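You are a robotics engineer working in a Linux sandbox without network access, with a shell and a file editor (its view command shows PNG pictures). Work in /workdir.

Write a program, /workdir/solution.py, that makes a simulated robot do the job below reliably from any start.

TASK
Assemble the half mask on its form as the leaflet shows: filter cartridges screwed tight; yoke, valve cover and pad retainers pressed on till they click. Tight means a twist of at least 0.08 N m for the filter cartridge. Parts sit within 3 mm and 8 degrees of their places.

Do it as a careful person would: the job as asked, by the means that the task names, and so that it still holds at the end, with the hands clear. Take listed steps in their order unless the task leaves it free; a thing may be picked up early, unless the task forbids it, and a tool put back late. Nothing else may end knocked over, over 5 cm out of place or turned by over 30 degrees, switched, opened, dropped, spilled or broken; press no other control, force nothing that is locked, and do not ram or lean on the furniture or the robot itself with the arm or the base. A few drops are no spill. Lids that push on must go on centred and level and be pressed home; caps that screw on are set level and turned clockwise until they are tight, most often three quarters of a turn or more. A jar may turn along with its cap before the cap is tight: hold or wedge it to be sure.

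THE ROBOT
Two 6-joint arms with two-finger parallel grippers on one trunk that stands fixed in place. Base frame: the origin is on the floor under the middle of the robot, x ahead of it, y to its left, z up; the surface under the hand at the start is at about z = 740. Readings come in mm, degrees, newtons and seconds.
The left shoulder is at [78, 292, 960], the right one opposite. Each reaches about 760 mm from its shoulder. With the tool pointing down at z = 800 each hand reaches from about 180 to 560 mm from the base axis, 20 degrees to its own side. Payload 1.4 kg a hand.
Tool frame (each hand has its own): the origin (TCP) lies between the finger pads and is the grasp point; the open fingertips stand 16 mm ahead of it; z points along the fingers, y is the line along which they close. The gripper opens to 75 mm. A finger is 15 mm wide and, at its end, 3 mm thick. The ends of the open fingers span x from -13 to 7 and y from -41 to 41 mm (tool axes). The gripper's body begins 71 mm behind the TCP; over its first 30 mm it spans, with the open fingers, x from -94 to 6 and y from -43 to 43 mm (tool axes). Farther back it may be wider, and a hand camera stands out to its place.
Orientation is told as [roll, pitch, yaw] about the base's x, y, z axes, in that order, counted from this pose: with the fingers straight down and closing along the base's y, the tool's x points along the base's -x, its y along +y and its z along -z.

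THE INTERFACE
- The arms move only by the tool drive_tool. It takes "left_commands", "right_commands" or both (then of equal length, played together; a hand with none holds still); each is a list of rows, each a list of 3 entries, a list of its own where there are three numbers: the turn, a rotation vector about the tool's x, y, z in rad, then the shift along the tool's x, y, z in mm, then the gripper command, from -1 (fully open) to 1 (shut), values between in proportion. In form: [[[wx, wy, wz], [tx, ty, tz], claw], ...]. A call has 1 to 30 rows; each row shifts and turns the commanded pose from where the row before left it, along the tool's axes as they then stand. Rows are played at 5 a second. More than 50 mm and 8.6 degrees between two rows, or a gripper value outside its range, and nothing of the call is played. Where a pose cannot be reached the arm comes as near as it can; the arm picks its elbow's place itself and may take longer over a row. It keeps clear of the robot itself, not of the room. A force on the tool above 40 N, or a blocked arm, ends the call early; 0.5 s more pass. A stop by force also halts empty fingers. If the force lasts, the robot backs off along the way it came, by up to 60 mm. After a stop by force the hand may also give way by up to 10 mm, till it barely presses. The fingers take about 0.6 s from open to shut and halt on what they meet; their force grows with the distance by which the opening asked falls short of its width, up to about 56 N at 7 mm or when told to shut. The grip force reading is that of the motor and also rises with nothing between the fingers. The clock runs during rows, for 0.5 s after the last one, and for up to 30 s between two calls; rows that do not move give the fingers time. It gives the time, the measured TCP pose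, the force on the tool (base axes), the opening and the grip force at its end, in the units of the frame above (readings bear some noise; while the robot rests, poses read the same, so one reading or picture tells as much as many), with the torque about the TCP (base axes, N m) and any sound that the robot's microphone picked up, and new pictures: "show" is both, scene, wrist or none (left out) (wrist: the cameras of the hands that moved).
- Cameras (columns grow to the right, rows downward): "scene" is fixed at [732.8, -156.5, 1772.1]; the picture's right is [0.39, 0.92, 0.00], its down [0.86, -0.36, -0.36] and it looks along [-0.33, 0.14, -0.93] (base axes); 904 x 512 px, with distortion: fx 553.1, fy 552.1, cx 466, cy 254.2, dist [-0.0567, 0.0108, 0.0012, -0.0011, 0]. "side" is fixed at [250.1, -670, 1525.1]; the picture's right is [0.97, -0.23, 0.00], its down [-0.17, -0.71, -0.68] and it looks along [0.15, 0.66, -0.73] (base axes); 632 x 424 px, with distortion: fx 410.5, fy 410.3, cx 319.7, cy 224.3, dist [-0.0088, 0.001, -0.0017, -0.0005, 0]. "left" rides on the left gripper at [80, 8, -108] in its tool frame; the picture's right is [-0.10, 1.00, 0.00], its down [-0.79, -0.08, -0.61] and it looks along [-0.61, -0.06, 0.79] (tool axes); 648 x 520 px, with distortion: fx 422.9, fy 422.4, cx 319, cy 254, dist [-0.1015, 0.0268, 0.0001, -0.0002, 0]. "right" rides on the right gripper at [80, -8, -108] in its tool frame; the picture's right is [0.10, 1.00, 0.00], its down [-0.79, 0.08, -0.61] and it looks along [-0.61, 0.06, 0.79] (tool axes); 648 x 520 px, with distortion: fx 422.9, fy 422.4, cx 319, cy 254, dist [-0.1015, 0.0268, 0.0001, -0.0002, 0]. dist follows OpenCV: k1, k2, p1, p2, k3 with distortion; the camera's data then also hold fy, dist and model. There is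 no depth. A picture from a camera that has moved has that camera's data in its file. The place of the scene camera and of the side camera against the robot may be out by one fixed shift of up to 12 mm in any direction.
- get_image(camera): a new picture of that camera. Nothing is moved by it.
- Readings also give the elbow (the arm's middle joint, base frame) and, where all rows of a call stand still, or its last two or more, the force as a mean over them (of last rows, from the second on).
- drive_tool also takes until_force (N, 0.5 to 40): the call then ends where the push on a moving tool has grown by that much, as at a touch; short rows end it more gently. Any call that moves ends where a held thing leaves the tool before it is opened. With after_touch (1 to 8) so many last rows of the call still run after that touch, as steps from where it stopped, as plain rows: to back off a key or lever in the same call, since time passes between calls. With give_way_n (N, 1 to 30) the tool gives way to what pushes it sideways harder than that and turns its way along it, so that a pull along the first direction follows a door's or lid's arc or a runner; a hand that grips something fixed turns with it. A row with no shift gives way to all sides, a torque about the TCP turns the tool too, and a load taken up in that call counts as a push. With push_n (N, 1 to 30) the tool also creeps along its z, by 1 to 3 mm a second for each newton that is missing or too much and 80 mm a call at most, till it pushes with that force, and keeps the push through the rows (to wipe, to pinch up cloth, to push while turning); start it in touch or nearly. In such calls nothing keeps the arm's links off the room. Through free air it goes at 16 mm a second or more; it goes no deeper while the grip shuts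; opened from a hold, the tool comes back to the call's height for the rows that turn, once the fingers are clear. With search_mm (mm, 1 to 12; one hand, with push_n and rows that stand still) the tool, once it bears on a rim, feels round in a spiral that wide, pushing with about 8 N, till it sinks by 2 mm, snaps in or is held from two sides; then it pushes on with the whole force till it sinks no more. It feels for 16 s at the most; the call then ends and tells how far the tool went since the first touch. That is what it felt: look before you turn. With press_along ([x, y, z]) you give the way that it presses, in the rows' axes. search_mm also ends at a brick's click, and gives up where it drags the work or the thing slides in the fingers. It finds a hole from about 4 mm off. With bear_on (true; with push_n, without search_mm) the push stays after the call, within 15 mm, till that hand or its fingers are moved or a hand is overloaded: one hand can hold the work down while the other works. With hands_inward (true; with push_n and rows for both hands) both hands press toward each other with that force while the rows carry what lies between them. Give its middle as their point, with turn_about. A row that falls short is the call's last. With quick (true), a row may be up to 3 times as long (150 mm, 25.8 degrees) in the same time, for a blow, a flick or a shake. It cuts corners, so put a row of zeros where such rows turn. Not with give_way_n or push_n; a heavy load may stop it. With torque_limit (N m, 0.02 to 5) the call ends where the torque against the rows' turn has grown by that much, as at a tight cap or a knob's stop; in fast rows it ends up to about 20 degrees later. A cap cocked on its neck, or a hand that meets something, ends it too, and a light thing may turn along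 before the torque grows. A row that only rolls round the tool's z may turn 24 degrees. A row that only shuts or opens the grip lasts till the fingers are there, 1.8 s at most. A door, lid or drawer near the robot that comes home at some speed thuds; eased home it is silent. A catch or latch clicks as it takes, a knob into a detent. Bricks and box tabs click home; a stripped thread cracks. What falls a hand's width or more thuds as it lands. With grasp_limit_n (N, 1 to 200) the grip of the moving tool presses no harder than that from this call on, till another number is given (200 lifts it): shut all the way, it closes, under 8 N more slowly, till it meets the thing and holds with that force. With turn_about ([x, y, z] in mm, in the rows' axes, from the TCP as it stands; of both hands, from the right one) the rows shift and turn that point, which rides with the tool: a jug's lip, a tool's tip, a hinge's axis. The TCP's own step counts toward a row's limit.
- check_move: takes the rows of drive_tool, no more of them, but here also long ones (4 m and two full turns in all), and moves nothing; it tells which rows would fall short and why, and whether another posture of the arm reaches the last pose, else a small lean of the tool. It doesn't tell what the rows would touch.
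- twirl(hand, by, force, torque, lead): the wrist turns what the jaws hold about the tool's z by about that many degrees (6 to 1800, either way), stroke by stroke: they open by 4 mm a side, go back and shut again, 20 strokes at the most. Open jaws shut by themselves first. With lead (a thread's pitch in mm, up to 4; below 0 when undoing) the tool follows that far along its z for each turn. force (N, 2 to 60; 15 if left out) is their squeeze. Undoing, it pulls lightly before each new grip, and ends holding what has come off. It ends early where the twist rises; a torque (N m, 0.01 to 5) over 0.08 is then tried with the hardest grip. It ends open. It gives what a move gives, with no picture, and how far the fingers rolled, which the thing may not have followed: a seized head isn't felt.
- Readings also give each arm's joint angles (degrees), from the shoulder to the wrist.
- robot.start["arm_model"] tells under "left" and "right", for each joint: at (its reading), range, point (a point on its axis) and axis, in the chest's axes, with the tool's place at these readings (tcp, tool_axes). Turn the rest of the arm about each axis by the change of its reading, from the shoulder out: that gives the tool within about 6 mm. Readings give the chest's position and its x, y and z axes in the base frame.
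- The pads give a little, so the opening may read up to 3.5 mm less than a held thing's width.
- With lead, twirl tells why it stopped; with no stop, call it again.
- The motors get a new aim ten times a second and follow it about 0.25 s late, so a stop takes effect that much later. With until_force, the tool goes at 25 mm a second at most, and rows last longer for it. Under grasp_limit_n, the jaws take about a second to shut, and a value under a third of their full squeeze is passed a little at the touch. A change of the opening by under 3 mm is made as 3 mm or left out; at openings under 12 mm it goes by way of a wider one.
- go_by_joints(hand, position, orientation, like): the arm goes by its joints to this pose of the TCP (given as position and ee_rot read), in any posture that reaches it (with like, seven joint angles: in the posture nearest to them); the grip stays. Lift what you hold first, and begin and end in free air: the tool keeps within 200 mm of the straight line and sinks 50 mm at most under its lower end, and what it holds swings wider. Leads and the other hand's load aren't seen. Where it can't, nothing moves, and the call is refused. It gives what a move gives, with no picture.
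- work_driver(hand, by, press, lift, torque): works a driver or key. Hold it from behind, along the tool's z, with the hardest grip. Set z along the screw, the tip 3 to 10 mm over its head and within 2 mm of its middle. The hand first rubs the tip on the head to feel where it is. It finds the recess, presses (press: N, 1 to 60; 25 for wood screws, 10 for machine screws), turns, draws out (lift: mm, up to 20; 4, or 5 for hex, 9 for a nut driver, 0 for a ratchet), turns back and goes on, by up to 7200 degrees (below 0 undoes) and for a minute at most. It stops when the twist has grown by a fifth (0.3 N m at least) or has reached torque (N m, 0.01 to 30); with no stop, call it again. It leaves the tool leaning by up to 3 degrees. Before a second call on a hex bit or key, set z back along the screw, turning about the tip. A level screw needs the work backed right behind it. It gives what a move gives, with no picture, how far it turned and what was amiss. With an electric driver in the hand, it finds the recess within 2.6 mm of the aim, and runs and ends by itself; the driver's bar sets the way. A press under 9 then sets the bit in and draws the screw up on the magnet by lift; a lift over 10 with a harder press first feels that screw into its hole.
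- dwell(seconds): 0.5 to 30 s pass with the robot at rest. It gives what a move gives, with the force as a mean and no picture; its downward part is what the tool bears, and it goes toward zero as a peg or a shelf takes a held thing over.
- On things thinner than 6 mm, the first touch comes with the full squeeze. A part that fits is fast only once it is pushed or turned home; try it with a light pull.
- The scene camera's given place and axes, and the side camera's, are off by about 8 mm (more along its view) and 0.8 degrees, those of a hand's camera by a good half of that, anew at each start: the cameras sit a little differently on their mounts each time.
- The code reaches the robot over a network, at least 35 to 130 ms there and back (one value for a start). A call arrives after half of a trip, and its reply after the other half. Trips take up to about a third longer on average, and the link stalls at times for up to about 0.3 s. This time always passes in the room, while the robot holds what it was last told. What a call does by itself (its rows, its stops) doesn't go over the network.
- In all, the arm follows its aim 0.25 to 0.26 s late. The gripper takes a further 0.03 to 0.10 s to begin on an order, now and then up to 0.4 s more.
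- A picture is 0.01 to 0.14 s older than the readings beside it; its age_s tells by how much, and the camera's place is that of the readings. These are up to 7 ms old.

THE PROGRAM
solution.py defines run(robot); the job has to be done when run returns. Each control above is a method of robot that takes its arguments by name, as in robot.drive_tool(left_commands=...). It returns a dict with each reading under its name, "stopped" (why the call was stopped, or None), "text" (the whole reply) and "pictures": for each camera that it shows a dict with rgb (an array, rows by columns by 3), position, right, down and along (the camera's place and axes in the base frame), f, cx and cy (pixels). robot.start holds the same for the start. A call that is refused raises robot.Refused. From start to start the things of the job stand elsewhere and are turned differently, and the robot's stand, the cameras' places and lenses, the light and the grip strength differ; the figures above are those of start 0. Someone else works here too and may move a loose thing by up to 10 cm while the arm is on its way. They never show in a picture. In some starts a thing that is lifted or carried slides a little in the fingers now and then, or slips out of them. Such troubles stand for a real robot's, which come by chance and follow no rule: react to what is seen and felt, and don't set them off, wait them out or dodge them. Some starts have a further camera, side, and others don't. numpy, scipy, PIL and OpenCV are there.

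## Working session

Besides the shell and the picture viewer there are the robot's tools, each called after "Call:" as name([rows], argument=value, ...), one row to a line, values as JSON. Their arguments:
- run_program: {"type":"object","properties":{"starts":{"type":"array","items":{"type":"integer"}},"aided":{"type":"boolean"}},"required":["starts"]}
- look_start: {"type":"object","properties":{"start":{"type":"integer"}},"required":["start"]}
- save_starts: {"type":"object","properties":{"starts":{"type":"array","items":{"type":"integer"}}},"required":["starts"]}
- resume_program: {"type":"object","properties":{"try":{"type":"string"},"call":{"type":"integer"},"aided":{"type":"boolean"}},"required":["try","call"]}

Start 0 reads:
t: 0.0
left_position: [281.6, 180.2, 1033.0]
left_ee_rot: [0.2, -0.2, -0.2]
left_force: [-0.4, -0.5, -0.1]
left_wrist_torque: [0.02, 0.0, 0.0]
left_grip_width: 74.9
left_finger_force: 0.0
left_joint angles: [24.4, 5.2, 0.0, 87.0, 87.7, 90.2, 24.2]
left_elbow: [100.1, 282.1, 1223.1]
right_position: [266.3, -62.0, 971.3]
right_ee_rot: [0.0, 0.0, 0.1]
right_force: [0.3, 0.1, 0.6]
right_wrist_torque: [-0.03, 0.01, -0.02]
right_grip_width: 74.9
right_finger_force: 0.1
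right_joint angles: [43.6, 16.1, 0.0, 88.1, 75.8, 90.0, 43.5]
right_elbow: [127.1, -236.0, 1214.1]
chest position: [0.0, 0.0, 959.9]
chest axes: [[1.0, 0.0, 0.0], [0.0, 1.0, 0.0], [0.0, 0.0, 1.0]]
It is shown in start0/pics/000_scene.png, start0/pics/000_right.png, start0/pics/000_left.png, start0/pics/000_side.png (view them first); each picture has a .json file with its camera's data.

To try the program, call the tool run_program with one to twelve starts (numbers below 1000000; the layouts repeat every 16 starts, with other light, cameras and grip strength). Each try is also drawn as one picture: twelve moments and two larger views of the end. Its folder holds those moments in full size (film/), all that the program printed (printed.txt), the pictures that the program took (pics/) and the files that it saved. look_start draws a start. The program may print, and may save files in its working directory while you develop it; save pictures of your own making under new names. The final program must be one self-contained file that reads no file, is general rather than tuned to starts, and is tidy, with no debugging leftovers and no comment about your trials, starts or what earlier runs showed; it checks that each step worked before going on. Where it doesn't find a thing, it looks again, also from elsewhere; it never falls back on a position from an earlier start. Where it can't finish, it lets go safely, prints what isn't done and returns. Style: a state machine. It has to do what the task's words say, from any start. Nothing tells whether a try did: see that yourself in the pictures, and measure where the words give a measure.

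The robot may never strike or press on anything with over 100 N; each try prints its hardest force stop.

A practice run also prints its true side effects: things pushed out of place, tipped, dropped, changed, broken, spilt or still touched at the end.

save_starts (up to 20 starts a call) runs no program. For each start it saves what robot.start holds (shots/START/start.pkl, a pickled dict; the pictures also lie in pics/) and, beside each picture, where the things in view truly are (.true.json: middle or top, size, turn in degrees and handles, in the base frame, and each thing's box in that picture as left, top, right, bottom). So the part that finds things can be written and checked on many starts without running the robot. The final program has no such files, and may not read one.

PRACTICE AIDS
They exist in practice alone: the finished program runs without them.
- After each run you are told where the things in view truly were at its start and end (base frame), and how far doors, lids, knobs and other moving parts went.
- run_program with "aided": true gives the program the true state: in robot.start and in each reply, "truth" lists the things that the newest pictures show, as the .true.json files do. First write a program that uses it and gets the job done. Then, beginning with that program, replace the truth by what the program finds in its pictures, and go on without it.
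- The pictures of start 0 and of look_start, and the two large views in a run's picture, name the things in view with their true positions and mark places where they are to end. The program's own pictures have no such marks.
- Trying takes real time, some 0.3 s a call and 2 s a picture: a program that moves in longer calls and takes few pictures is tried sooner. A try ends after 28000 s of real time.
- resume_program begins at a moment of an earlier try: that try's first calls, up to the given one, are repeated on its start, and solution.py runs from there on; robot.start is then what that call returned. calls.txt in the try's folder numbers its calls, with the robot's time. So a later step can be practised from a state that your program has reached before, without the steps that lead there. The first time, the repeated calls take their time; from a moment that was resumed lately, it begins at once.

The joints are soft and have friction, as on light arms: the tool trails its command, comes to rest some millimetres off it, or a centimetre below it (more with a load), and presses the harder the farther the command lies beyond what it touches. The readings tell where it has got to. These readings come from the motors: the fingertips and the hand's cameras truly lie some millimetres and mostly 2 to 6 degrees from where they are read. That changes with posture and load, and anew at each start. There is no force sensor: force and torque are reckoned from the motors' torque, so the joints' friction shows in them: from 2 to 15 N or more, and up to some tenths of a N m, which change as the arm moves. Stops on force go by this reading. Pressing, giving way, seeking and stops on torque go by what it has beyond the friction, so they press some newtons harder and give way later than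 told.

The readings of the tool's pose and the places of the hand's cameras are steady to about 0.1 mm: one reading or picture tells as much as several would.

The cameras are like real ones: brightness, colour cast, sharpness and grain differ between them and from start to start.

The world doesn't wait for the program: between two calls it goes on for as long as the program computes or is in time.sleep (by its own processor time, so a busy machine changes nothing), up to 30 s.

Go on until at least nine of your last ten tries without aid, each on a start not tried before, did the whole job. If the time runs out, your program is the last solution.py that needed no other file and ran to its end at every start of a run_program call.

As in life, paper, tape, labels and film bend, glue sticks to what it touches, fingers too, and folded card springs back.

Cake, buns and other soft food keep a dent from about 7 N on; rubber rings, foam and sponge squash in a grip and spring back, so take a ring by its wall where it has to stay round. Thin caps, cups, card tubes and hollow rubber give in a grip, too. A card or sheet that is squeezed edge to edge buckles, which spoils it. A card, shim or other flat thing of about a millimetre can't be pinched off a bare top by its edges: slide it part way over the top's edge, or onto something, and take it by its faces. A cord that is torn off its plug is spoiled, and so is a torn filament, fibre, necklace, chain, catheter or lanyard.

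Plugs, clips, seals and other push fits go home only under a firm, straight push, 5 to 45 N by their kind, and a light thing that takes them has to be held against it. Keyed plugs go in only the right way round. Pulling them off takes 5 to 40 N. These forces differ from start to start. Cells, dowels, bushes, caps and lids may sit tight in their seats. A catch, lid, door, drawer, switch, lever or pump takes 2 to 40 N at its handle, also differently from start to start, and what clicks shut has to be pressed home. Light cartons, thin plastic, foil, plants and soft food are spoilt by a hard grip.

```bash
cd /workdir; ls -laR . | head -60; cat start0/pics/*.json | head -200; nproc; free -g; python3 -V
```

```text
.:
total 16
drwxr-xr-x  4 agent agent 4096 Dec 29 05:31 .
drwxr-xr-x 22 root  root  4096 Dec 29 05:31 ..
drwxr-xr-x  2 agent agent 4096 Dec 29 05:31 pics
drwxr-xr-x  3 agent agent 4096 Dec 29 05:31 start0

./pics:
total 8
drwxr-xr-x 2 agent agent 4096 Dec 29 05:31 .
drwxr-xr-x 4 agent agent 4096 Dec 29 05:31 ..

./start0:
total 12
drwxr-xr-x 3 agent agent 4096 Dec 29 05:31 .
drwxr-xr-x 4 agent agent 4096 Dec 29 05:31 ..
drwxr-xr-x 2 agent agent 4096 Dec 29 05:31 pics

./start0/pics:
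total 1748
drwxr-xr-x 2 agent agent   4096 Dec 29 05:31 .
drwxr-xr-x 3 agent agent   4096 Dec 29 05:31 ..
-rw-r--r-- 1 agent agent    275 Jan  1  1970 000_left.json
-rw-r--r-- 1 agent agent 407929 Jan  1  1970 000_left.png
-rw-r--r-- 1 agent agent    276 Jan  1  1970 000_right.json
-rw-r--r-- 1 agent agent 456140 Jan  1  1970 000_right.png
-rw-r--r-- 1 agent agent    274 Jan  1  1970 000_scene.json
-rw-r--r-- 1 agent agent 520773 Jan  1  1970 000_scene.png
-rw-r--r-- 1 agent agent    275 Jan  1  1970 000_side.json
-rw-r--r-- 1 agent agent 371626 Jan  1  1970 000_side.png
{"position": [201.4, 187.9, 1140.0], "right": [0.1003, 0.995, 0.0028], "down": [0.7849, -0.0809, 0.6142], "along": [0.6114, -0.0595, -0.7891], "f": 422.9, "cx": 319.0, "cy": 254.0, "fy": 422.4, "dist": [-0.1015, 0.0268, 0.0001, -0.0002, 0], "model": "radial", "age_s": 0.034}{"position": [186.9, -70.1, 1078.9], "right": [-0.1003, 0.9949, -0.0007], "down": [0.7864, 0.0797, 0.6127], "along": [0.6097, 0.0608, -0.7903], "f": 422.9, "cx": 319.0, "cy": 254.0, "fy": 422.4, "dist": [-0.1015, 0.0268, 0.0001, -0.0002, 0], "model": "radial", "age_s": 0.017}{"position": [732.8, -156.5, 1772.1], "right": [0.3898, 0.9209, 0.0], "down": [0.858, -0.3632, -0.3632], "along": [-0.3344, 0.1416, -0.9317], "f": 553.1, "cx": 466.0, "cy": 254.2, "fy": 552.1, "dist": [-0.0567, 0.0108, 0.0012, -0.0011, 0], "model": "radial", "age_s": 0.124}{"position": [250.1, -670.0, 1525.1], "right": [0.974, -0.2263, 0.0], "down": [-0.1656, -0.7128, -0.6815], "along": [0.1543, 0.6638, -0.7318], "f": 410.5, "cx": 319.7, "cy": 224.3, "fy": 410.3, "dist": [-0.0088, 0.001, -0.0017, -0.0005, 0], "model": "radial", "age_s": 0.064}2
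               total        used        free      shared  buff/cache   available
Mem:               3           0           3           0           0           3
Swap:              0           0           0
Python 3.13.15
```

View /workdir/start0/pics/000_scene.png

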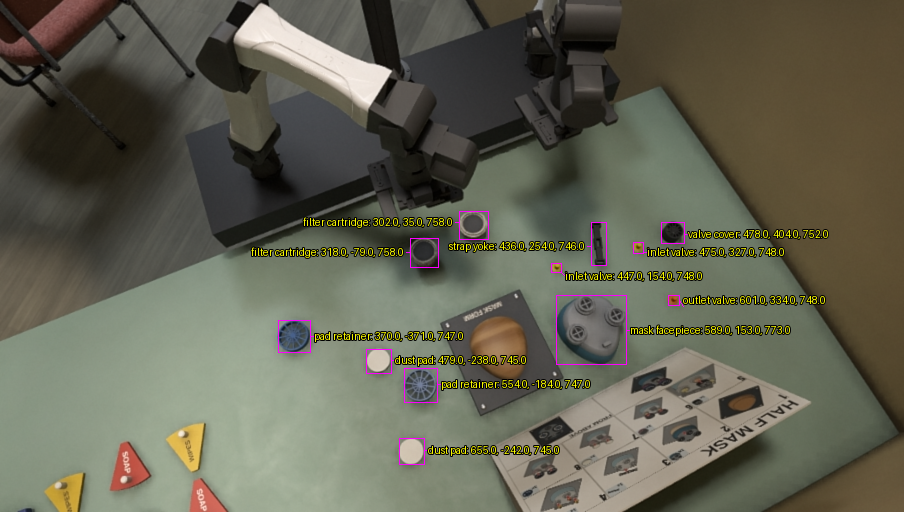

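View /workdir/start0/pics/000_right.png

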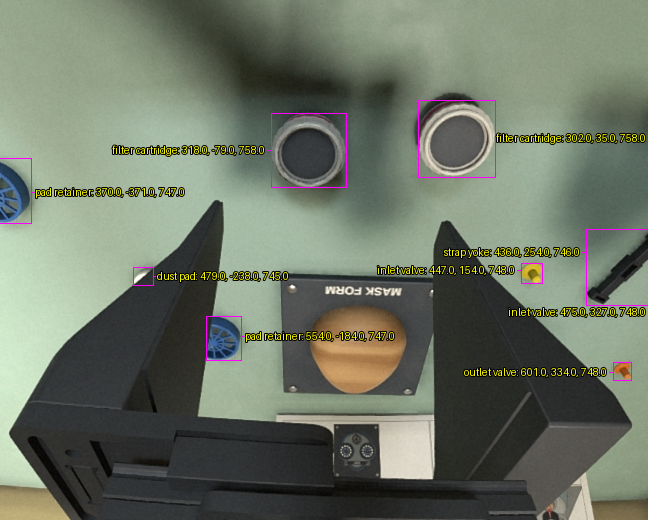

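View /workdir/start0/pics/000_left.png

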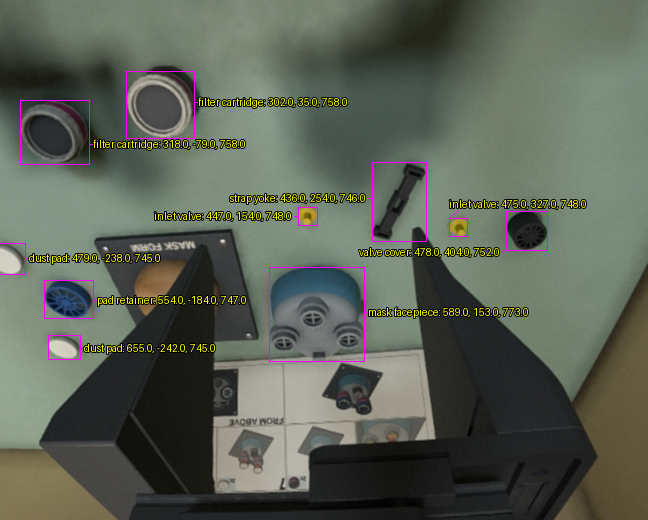

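View /workdir/start0/pics/000_side.png

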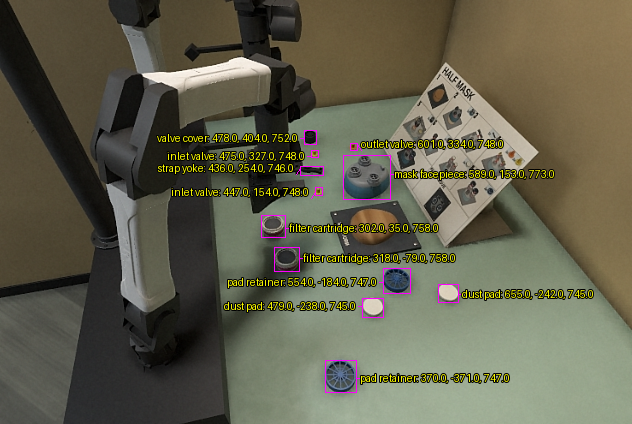

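Call:
save_starts(starts=[0,1,2,3,4,5,6,7,8,9,10,11,12,13,14,15])

```text
shots/0: start.pkl, pics/000_scene.true.json, pics/000_right.true.json, pics/000_left.true.json, pics/000_side.true.json
shots/1: start.pkl, pics/000_scene.true.json, pics/000_right.true.json, pics/000_left.true.json, pics/000_side.true.json
shots/2: start.pkl, pics/000_scene.true.json, pics/000_right.true.json, pics/000_left.true.json, pics/000_side.true.json
shots/3: start.pkl, pics/000_scene.true.json, pics/000_right.true.json, pics/000_left.true.json, pics/000_side.true.json
shots/4: start.pkl, pics/000_scene.true.json, pics/000_right.true.json, pics/000_left.true.json, pics/000_side.true.json
shots/5: start.pkl, pics/000_scene.true.json, pics/000_right.true.json, pics/000_left.true.json, pics/000_side.true.json
shots/6: start.pkl, pics/000_scene.true.json, pics/000_right.true.json, pics/000_left.true.json, pics/000_side.true.json
shots/7: start.pkl, pics/000_scene.true.json, pics/000_right.true.json, pics/000_left.true.json, pics/000_side.true.json
shots/8: start.pkl, pics/000_scene.true.json, pics/000_right.true.json, pics/000_left.true.json, pics/000_side.true.json
shots/9: start.pkl, pics/000_scene.true.json, pics/000_right.true.json, pics/000_left.true.json, pics/000_side.true.json
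shots/10: start.pkl, pics/000_scene.true.json, pics/000_right.true.json, pics/000_left.true.json, pics/000_side.true.json
shots/11: start.pkl, pics/000_scene.true.json, pics/000_right.true.json, pics/000_left.true.json, pics/000_side.true.json
shots/12: start.pkl, pics/000_scene.true.json, pics/000_right.true.json, pics/000_left.true.json, pics/000_side.true.json
shots/13: start.pkl, pics/000_scene.true.json, pics/000_right.true.json, pics/000_left.true.json, pics/000_side.true.json
shots/14: start.pkl, pics/000_scene.true.json, pics/000_right.true.json, pics/000_left.true.json, pics/000_side.true.json
shots/15: start.pkl, pics/000_scene.true.json, pics/000_right.true.json, pics/000_left.true.json, pics/000_side.true.json
```

Call:
look_start(start=1)

```text
t: 0.0
left_position: [298.2, 149.3, 995.4]
left_ee_rot: [-0.5, 0.2, 0.0]
left_force: [-0.1, 0.1, -0.6]
left_wrist_torque: [-0.01, 0.0, 0.02]
left_grip_width: 74.9
left_finger_force: 0.2
left_joint angles: [27.8, 10.4, 0.0, 89.7, 79.8, 89.4, 27.8]
left_elbow: [119.8, 268.2, 1220.0]
right_position: [255.4, -95.0, 1024.0]
right_ee_rot: [0.1, 0.3, 0.2]
right_force: [-0.8, 0.5, -1.0]
right_wrist_torque: [-0.01, -0.02, 0.0]
right_grip_width: 74.9
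right_finger_force: 0.0
right_joint angles: [40.5, 10.4, 0.0, 83.2, 86.6, 89.7, 40.2]
right_elbow: [110.9, -256.0, 1220.1]
chest position: [-0.0, 0.1, 960.0]
chest axes: [[1.0, -0.0004, 0.0], [0.0004, 1.0, 0.0], [0.0, 0.0, 1.0]]
pictures: runs/002_start1/pics/000_scene.png, runs/002_start1/pics/000_right.png, runs/002_start1/pics/000_left.png, runs/002_start1/pics/000_side.png
```

```bash
cd /workdir; ls -R shots/0; cat shots/0/pics/000_scene.true.json; echo; python3 -c "
import pickle
d=pickle.load(open('shots/0/start.pkl','rb'))
for k,v in d.items():
    if k=='pictures':
        for c,p in v.items(): print(c,{a:(b.shape if hasattr(b,'shape') else b) for a,b in p.items()})
    else: print(k,':',v)
"; pip list 2>/dev/null
```

```text
shots/0:
pics
start.pkl

shots/0/pics:
000_left.json
000_left.png
000_left.true.json
000_right.json
000_right.png
000_right.true.json
000_scene.json
000_scene.png
000_scene.true.json
000_side.json
000_side.png
000_side.true.json
{"time_s": 0.0, "things": [{"name": "mask facepiece", "centre": [589.0, 153.0, 773.0], "size": [118.0, 133.0, 67.0], "yaw": -89.0, "tilt": 0, "foot_top_z": [740.0, 807.0], "box": [556, 295, 626, 364]}, {"name": "inlet valve", "centre": [447.0, 154.0, 748.0], "size": [21.0, 21.0, 16.0], "yaw": 134.0, "tilt": 0, "foot_top_z": [740.0, 756.0], "box": [551, 263, 561, 272]}, {"name": "inlet valve", "centre": [475.0, 327.0, 748.0], "size": [21.0, 21.0, 16.0], "yaw": -105.0, "tilt": 0, "foot_top_z": [740.0, 756.0], "box": [633, 242, 643, 253]}, {"name": "outlet valve", "centre": [601.0, 334.0, 748.0], "size": [21.0, 21.0, 16.0], "yaw": -16.0, "tilt": 0, "foot_top_z": [740.0, 756.0], "box": [668, 295, 679, 305]}, {"name": "dust pad", "centre": [479.0, -238.0, 745.0], "size": [44.0, 44.0, 10.0], "yaw": -161.0, "tilt": 0, "foot_top_z":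 [740.0, 750.0], "box": [366, 349, 391, 373]}, {"name": "dust pad", "centre": [655.0, -242.0, 745.0], "size": [44.0, 44.0, 10.0], "yaw": -25.0, "tilt": 0, "foot_top_z": [740.0, 750.0], "box": [399, 438, 424, 464]}, {"name": "valve cover", "centre": [478.0, 404.0, 752.0], "size": [38.0, 38.0, 25.0], "yaw": -105.0, "tilt": 0, "foot_top_z": [740.0, 765.0], "box": [661, 222, 684, 243]}, {"name": "strap yoke", "centre": [436.0, 254.0, 746.0], "size": [92.0, 20.0, 12.0], "yaw": 157.0, "tilt": 0, "foot_top_z": [740.0, 752.0], "box": [591, 222, 606, 265]}, {"name": "filter cartridge", "centre": [302.0, 35.0, 758.0], "size": [58.0, 58.0, 36.0], "yaw": 129.0, "tilt": 0, "foot_top_z": [740.0, 776.0], "box": [459, 211, 488, 239]}, {"name": "pad retainer", "centre": [370.0, -371.0, 747.0], "size": [59.0, 59.0, 14.0], "yaw": -13.0, "tilt": 0, "foot_top_z": [740.0, 754.0], "box": [278, 320, 310, 352]}, {"name": "filter cartridge", "centre": [318.0, -79.0, 758.0], "size": [58.0, 58.0, 36.0], "yaw": 15.0, "tilt": 0, "foot_top_z": [740.0, 776.0], "box": [410, 238, 438, 267]}, {"name": "pad retainer", "centre": [554.0, -184.0, 747.0], "size": [59.0, 59.0, 14.0], "yaw": 179.0, "tilt": 0, "foot_top_z": [740.0, 754.0], "box": [404, 368, 437, 402]}]}
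stopped : None
text : t: 0.0
left_position: [281.6, 180.2, 1033.0]
left_ee_rot: [0.2, -0.2, -0.2]
left_force: [-0.4, -0.5, -0.1]
left_wrist_torque: [0.02, 0.0, 0.0]
left_grip_width: 74.9
left_finger_force: 0.0
left_joint angles: [24.4, 5.2, 0.0, 87.0, 87.7, 90.2, 24.2]
left_elbow: [100.1, 282.1, 1223.1]
right_position: [266.3, -62.0, 971.3]
right_ee_rot: [0.0, 0.0, 0.1]
right_force: [0.3, 0.1, 0.6]
right_wrist_torque: [-0.03, 0.01, -0.02]
right_grip_width: 74.9
right_finger_force: 0.1
right_joint angles: [43.6, 16.1, 0.0, 88.1, 75.8, 90.0, 43.5]
right_elbow: [127.1, -236.0, 1214.1]
chest position: [0.0, 0.0, 959.9]
chest axes: [[1.0, 0.0, 0.0], [0.0, 1.0, 0.0], [0.0, 0.0, 1.0]]
t : 0.0
left_position : [281.6, 180.2, 1033.0]
left_ee_rot : [0.2, -0.2, -0.2]
left_force : [-0.4, -0.5, -0.1]
left_wrist_torque : [0.02, 0.0, 0.0]
left_grip_width : 74.9
left_finger_force : 0.0
left_joint angles : [24.4, 5.2, 0.0, 87.0, 87.7, 90.2, 24.2]
left_elbow : [100.1, 282.1, 1223.1]
right_position : [266.3, -62.0, 971.3]
right_ee_rot : [0.0, 0.0, 0.1]
right_force : [0.3, 0.1, 0.6]
right_wrist_torque : [-0.03, 0.01, -0.02]
right_grip_width : 74.9
right_finger_force : 0.1
right_joint angles : [43.6, 16.1, 0.0, 88.1, 75.8, 90.0, 43.5]
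right_elbow : [127.1, -236.0, 1214.1]
chest position : [0.0, 0.0, 959.9]
chest axes : [[1.0, 0.0, 0.0], [0.0, 1.0, 0.0], [0.0, 0.0, 1.0]]
scene {'position': (3,), 'right': (3,), 'down': (3,), 'along': (3,), 'f': 553.1, 'cx': 466.0, 'cy': 254.2, 'fy': 552.1, 'dist': (5,), 'model': 'radial', 'age_s': 0.124, 'rgb': (512, 904, 3)}
right {'position': (3,), 'right': (3,), 'down': (3,), 'along': (3,), 'f': 422.9, 'cx': 319.0, 'cy': 254.0, 'fy': 422.4, 'dist': (5,), 'model': 'radial', 'age_s': 0.017, 'rgb': (520, 648, 3)}
left {'position': (3,), 'right': (3,), 'down': (3,), 'along': (3,), 'f': 422.9, 'cx': 319.0, 'cy': 254.0, 'fy': 422.4, 'dist': (5,), 'model': 'radial', 'age_s': 0.034, 'rgb': (520, 648, 3)}
side {'position': (3,), 'right': (3,), 'down': (3,), 'along': (3,), 'f': 410.5, 'cx': 319.7, 'cy': 224.3, 'fy': 410.3, 'dist': (5,), 'model': 'radial', 'age_s': 0.064, 'rgb': (424, 632, 3)}
arm_model : {'left': {'at': [24.43, 5.2, 0.0, 87.04, 87.68, 90.23, 24.23], 'range': [[-148.0, 173.0], [-88.0, 118.0], [0.0, 0.0], [2.0, 175.0], [-88.0, 88.0], [2.0, 178.0], [-118.0, 118.0]], 'point': [[60.0, 300.0, -40.9], [78.2, 291.7, 0.0], [78.2, 291.7, 0.0], [100.0, 281.8, 262.9], [325.0, 179.6, 313.3], [361.1, 163.2, 239.4], [325.2, 179.7, 204.0]], 'axis': [[0.0, 0.0, -1.0], [0.4136, 0.9105, 0.0], [0.0, 0.0, 0.0], [0.4136, 0.9105, 0.0], [0.4136, 0.9105, 0.0], [0.9105, -0.4136, 0.0014], [-0.0029, -0.0031, 1.0]], 'slides': [False, False, False, False, False, False, False], 'tcp': [281.6, 180.2, 72.9], 'tool_axes': [[-1.0, 0.0036, -0.0029], [0.0036, 1.0, 0.0031], [0.0029, 0.0031, -1.0]]}, 'right': {'at': [43.6, 16.09, 0.0, 88.12, 75.76, 90.02, 43.48], 'range': [[-148.0, 173.0], [-88.0, 118.0], [0.0, 0.0], [2.0, 175.0], [-88.0, 88.0], [2.0, 178.0], [-118.0, 118.0]], 'point': [[60.0, -300.0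, -40.9], [74.5, -286.2, 0.0], [74.5, -286.2, 0.0], [127.4, -235.7, 253.7], [310.1, -61.8, 251.7], [338.7, -34.5, 177.7], [310.2, -61.8, 142.4]], 'axis': [[0.0, 0.0, 1.0], [-0.6897, 0.7241, 0.0], [0.0, 0.0, 0.0], [-0.6897, 0.7241, 0.0], [-0.6897, 0.7241, 0.0], [-0.7241, -0.6897, -0.0005], [0.0006, 0.0, -1.0]], 'slides': [False, False, False, False, False, False, False], 'tcp': [266.2, -61.9, 11.3], 'tool_axes': [[-1.0, -0.0022, -0.0006], [-0.0022, 1.0, 0.0], [0.0006, 0.0, -1.0]]}}
```

View /workdir/runs/002_start1/pics/000_scene.png

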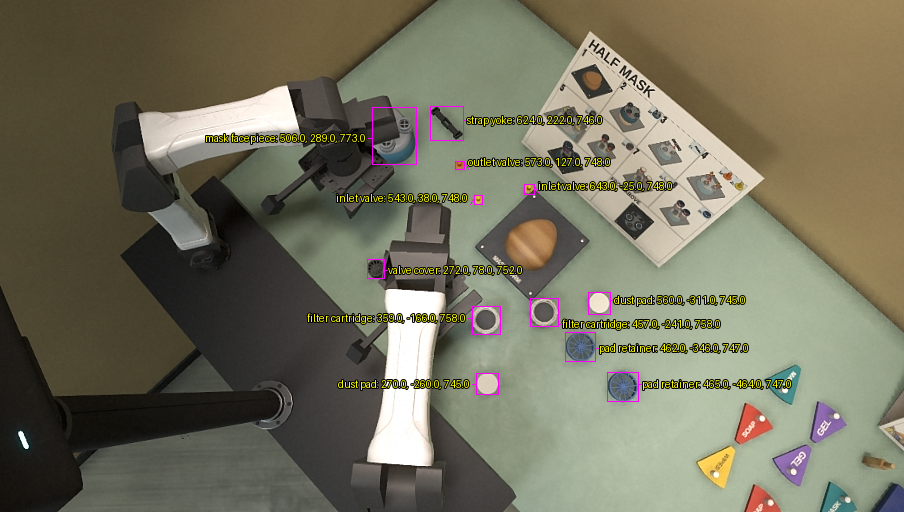

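```bash
cd /workdir; mkdir -p tmp; python3 -c "
import pickle, numpy as np, cv2, json
ims=[]
for s in range(16):
    d=pickle.load(open(f'shots/{s}/start.pkl','rb'))
    p=d['pictures']
    print(s, {c:(v['rgb'].shape[:2], round(v['f'])) for c,v in p.items()}, p['scene']['position'], p['scene']['along'], d['chest position'])
    im=p['scene']['rgb'][:,:,::-1].copy()
    im=cv2.resize(im,(904,512))
    cv2.putText(im,str(s),(10,30),0,1,(0,255,255),2)
    ims.append(im)
for k in range(4):
    cv2.imwrite(f'tmp/scenes{k}.png',np.vstack([np.hstack(ims[4*k:4*k+2]),np.hstack(ims[4*k+2:4*k+4])]))
for s in range(16):
    seen={}
    import glob
    for f in glob.glob(f'shots/{s}/pics/*.true.json'):
        for t in json.load(open(f))['things']:
            seen[(t['name'],tuple(t['centre']))]=t
    print(s)
    for k,t in sorted(seen.items()): print('   ',t['name'],t['centre'],t['size'],t['yaw'],t['tilt'], [x for x in t if x not in ('name','centre','size','yaw','tilt','foot_top_z','box')])
" > tmp/o.txt; head -16 tmp/o.txt; sed -n 17,60p tmp/o.txt
```

```text
0 {'scene': ((512, 904), 553), 'right': ((520, 648), 423), 'left': ((520, 648), 423), 'side': ((424, 632), 410)} [ 732.8 -156.5 1772.1] [-0.3344  0.1416 -0.9317] [0.0, 0.0, 959.9]
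1 {'scene': ((512, 904), 525), 'right': ((520, 648), 423), 'left': ((520, 648), 423), 'side': ((424, 632), 482)} [ 237.3 -212.5 1843.5] [ 0.1655  0.1659 -0.9722] [-0.0, 0.1, 960.0]
2 {'scene': ((512, 904), 610), 'right': ((520, 648), 423), 'left': ((520, 648), 423), 'side': ((424, 632), 428)} [ 132.6 -231.4 1916.7] [ 0.3089  0.0864 -0.9472] [0.1, -0.1, 959.7]
3 {'scene': ((512, 904), 536), 'right': ((520, 648), 423), 'left': ((520, 648), 423), 'side': ((424, 632), 476)} [ 253.1 -328.4 1799. ] [ 0.1824  0.2881 -0.9401] [0.0, 0.1, 960.2]
4 {'scene': ((512, 904), 524), 'right': ((520, 648), 423), 'left': ((520, 648), 423), 'side': ((424, 632), 444)} [ 291.7 -159.2 1852.4] [ 0.165   0.0666 -0.984 ] [0.1, -0.1, 960.1]
5 {'scene': ((512, 904), 497), 'right': ((520, 648), 423), 'left': ((520, 648), 423), 'side': ((424, 632), 474)} [ 155.3 -224.6 1790.1] [ 0.1982  0.3669 -0.9089] [0.0, 0.1, 960.1]
6 {'scene': ((512, 904), 543), 'right': ((520, 648), 423), 'left': ((520, 648), 423), 'side': ((424, 632), 592)} [ 682.3  -17.7 1761. ] [-0.2705 -0.05   -0.9614] [0.0, 0.0, 959.9]
7 {'scene': ((512, 904), 507), 'right': ((520, 648), 423), 'left': ((520, 648), 423), 'side': ((424, 632), 556)} [ 232.5 -317.6 1874. ] [ 0.1446  0.1652 -0.9756] [-0.1, -0.2, 959.7]
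8 {'scene': ((512, 904), 548), 'right': ((520, 648), 423), 'left': ((520, 648), 423), 'side': ((424, 632), 420)} [ 590.6  -66.5 1882.4] [-0.1301  0.0449 -0.9905] [0.0, 0.2, 960.1]
9 {'scene': ((512, 904), 491), 'right': ((520, 648), 423), 'left': ((520, 648), 423), 'side': ((424, 632), 450)} [ 547.5  265.4 1775.2] [-0.0986 -0.2696 -0.9579] [0.1, 0.0, 960.2]
10 {'scene': ((512, 904), 670), 'right': ((520, 648), 423), 'left': ((520, 648), 423), 'side': ((424, 632), 496)} [ -20.2  -30.2 2176.5] [ 0.3423 -0.0556 -0.938 ] [-0.0, -0.0, 960.2]
11 {'scene': ((512, 904), 670), 'right': ((520, 648), 423), 'left': ((520, 648), 423), 'side': ((424, 632), 478)} [  57.9 -408.5 2189.3] [ 0.3242  0.168  -0.9309] [-0.1, 0.1, 960.0]
12 {'scene': ((512, 904), 566), 'right': ((520, 648), 423), 'left': ((520, 648), 423), 'side': ((424, 632), 592)} [ 234.2  181.6 1882.4] [ 0.1998 -0.1077 -0.9739] [-0.2, 0.2, 960.0]
13 {'scene': ((512, 904), 585), 'right': ((520, 648), 423), 'left': ((520, 648), 423), 'side': ((424, 632), 592)} [ 676.6  -40.1 1757.4] [-0.1471  0.0601 -0.9873] [0.1, -0.1, 959.9]
14 {'scene': ((512, 904), 587), 'right': ((520, 648), 423), 'left': ((520, 648), 423), 'side': ((424, 632), 548)} [ 119.1   52.1 1845.8] [ 0.289  -0.0062 -0.9573] [0.1, -0.1, 959.9]
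15 {'scene': ((512, 904), 532), 'right': ((520, 648), 423), 'left': ((520, 648), 423), 'side': ((424, 632), 592)} [ 513.3  -86.4 1907.3] [-0.069   0.0604 -0.9958] [0.1, -0.2, 960.1]
0
    dust pad [479.0, -238.0, 745.0] [44.0, 44.0, 10.0] -161.0 0 []
    dust pad [655.0, -242.0, 745.0] [44.0, 44.0, 10.0] -25.0 0 []
    filter cartridge [302.0, 35.0, 758.0] [58.0, 58.0, 36.0] 129.0 0 []
    filter cartridge [318.0, -79.0, 758.0] [58.0, 58.0, 36.0] 15.0 0 []
    inlet valve [447.0, 154.0, 748.0] [21.0, 21.0, 16.0] 134.0 0 []
    inlet valve [475.0, 327.0, 748.0] [21.0, 21.0, 16.0] -105.0 0 []
    mask facepiece [589.0, 153.0, 773.0] [118.0, 133.0, 67.0] -89.0 0 []
    outlet valve [601.0, 334.0, 748.0] [21.0, 21.0, 16.0] -16.0 0 []
    pad retainer [370.0, -371.0, 747.0] [59.0, 59.0, 14.0] -13.0 0 []
    pad retainer [554.0, -184.0, 747.0] [59.0, 59.0, 14.0] 179.0 0 []
    strap yoke [436.0, 254.0, 746.0] [92.0, 20.0, 12.0] 157.0 0 []
    valve cover [478.0, 404.0, 752.0] [38.0, 38.0, 25.0] -105.0 0 []
1
    dust pad [270.0, -260.0, 745.0] [44.0, 44.0, 10.0] -14.0 0 []
    dust pad [560.0, -311.0, 745.0] [44.0, 44.0, 10.0] -152.0 0 []
    filter cartridge [359.0, -166.0, 758.0] [58.0, 58.0, 36.0] -68.0 0 []
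    filter cartridge [457.0, -241.0, 758.0] [58.0, 58.0, 36.0] -162.0 0 []
    inlet valve [543.0, 38.0, 748.0] [21.0, 21.0, 16.0] -155.0 0 []
    inlet valve [643.0, -25.0, 748.0] [21.0, 21.0, 16.0] -124.0 0 []
    mask facepiece [506.0, 289.0, 773.0] [118.0, 133.0, 67.0] -43.0 0 []
    outlet valve [573.0, 127.0, 748.0] [21.0, 21.0, 16.0] -45.0 0 []
    pad retainer [462.0, -346.0, 747.0] [59.0, 59.0, 14.0] 83.0 0 []
    pad retainer [465.0, -464.0, 747.0] [59.0, 59.0, 14.0] -10.0 0 []
    strap yoke [624.0, 222.0, 746.0] [92.0, 20.0, 12.0] -95.0 0 []
    valve cover [272.0, 78.0, 752.0] [38.0, 38.0, 25.0] -111.0 0 []
2
    dust pad [288.0, -360.0, 745.0] [44.0, 44.0, 10.0] -158.0 0 []
    dust pad [359.0, -157.0, 745.0] [44.0, 44.0, 10.0] -48.0 0 []
    filter cartridge [326.0, -487.0, 758.0] [58.0, 58.0, 36.0] -140.0 0 []
    filter cartridge [360.0, -580.0, 758.0] [58.0, 58.0, 36.0] -178.0 0 []
    inlet valve [327.0, 161.0, 748.0] [21.0, 21.0, 16.0] -161.0 0 []
    inlet valve [446.0, 60.0, 748.0] [21.0, 21.0, 16.0] 131.0 0 []
    mask facepiece [633.0, 300.0, 773.0] [118.0, 133.0, 67.0] 149.0 0 []
    outlet valve [335.0, -32.0, 748.0] [21.0, 21.0, 16.0] -93.0 0 []
    pad retainer [575.0, -328.0, 747.0] [59.0, 59.0, 14.0] 55.0 0 []
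    pad retainer [625.0, -466.0, 747.0] [59.0, 59.0, 14.0] -179.0 0 []
    strap yoke [429.0, -10.0, 746.0] [92.0, 20.0, 12.0] -168.0 0 []
    valve cover [373.0, 268.0, 752.0] [38.0, 38.0, 25.0] 112.0 0 []
3
    dust pad [330.0, -295.0, 745.0] [44.0, 44.0, 10.0] -136.0 0 []
    dust pad [389.0, -171.0, 745.0] [44.0, 44.0, 10.0] -22.0 0 []
    filter cartridge [368.0, -75.0, 758.0] [58.0, 58.0, 36.0] -174.0 0 []
    filter cartridge [571.0, -432.0, 758.0] [58.0, 58.0, 36.0] -112.0 0 []
```

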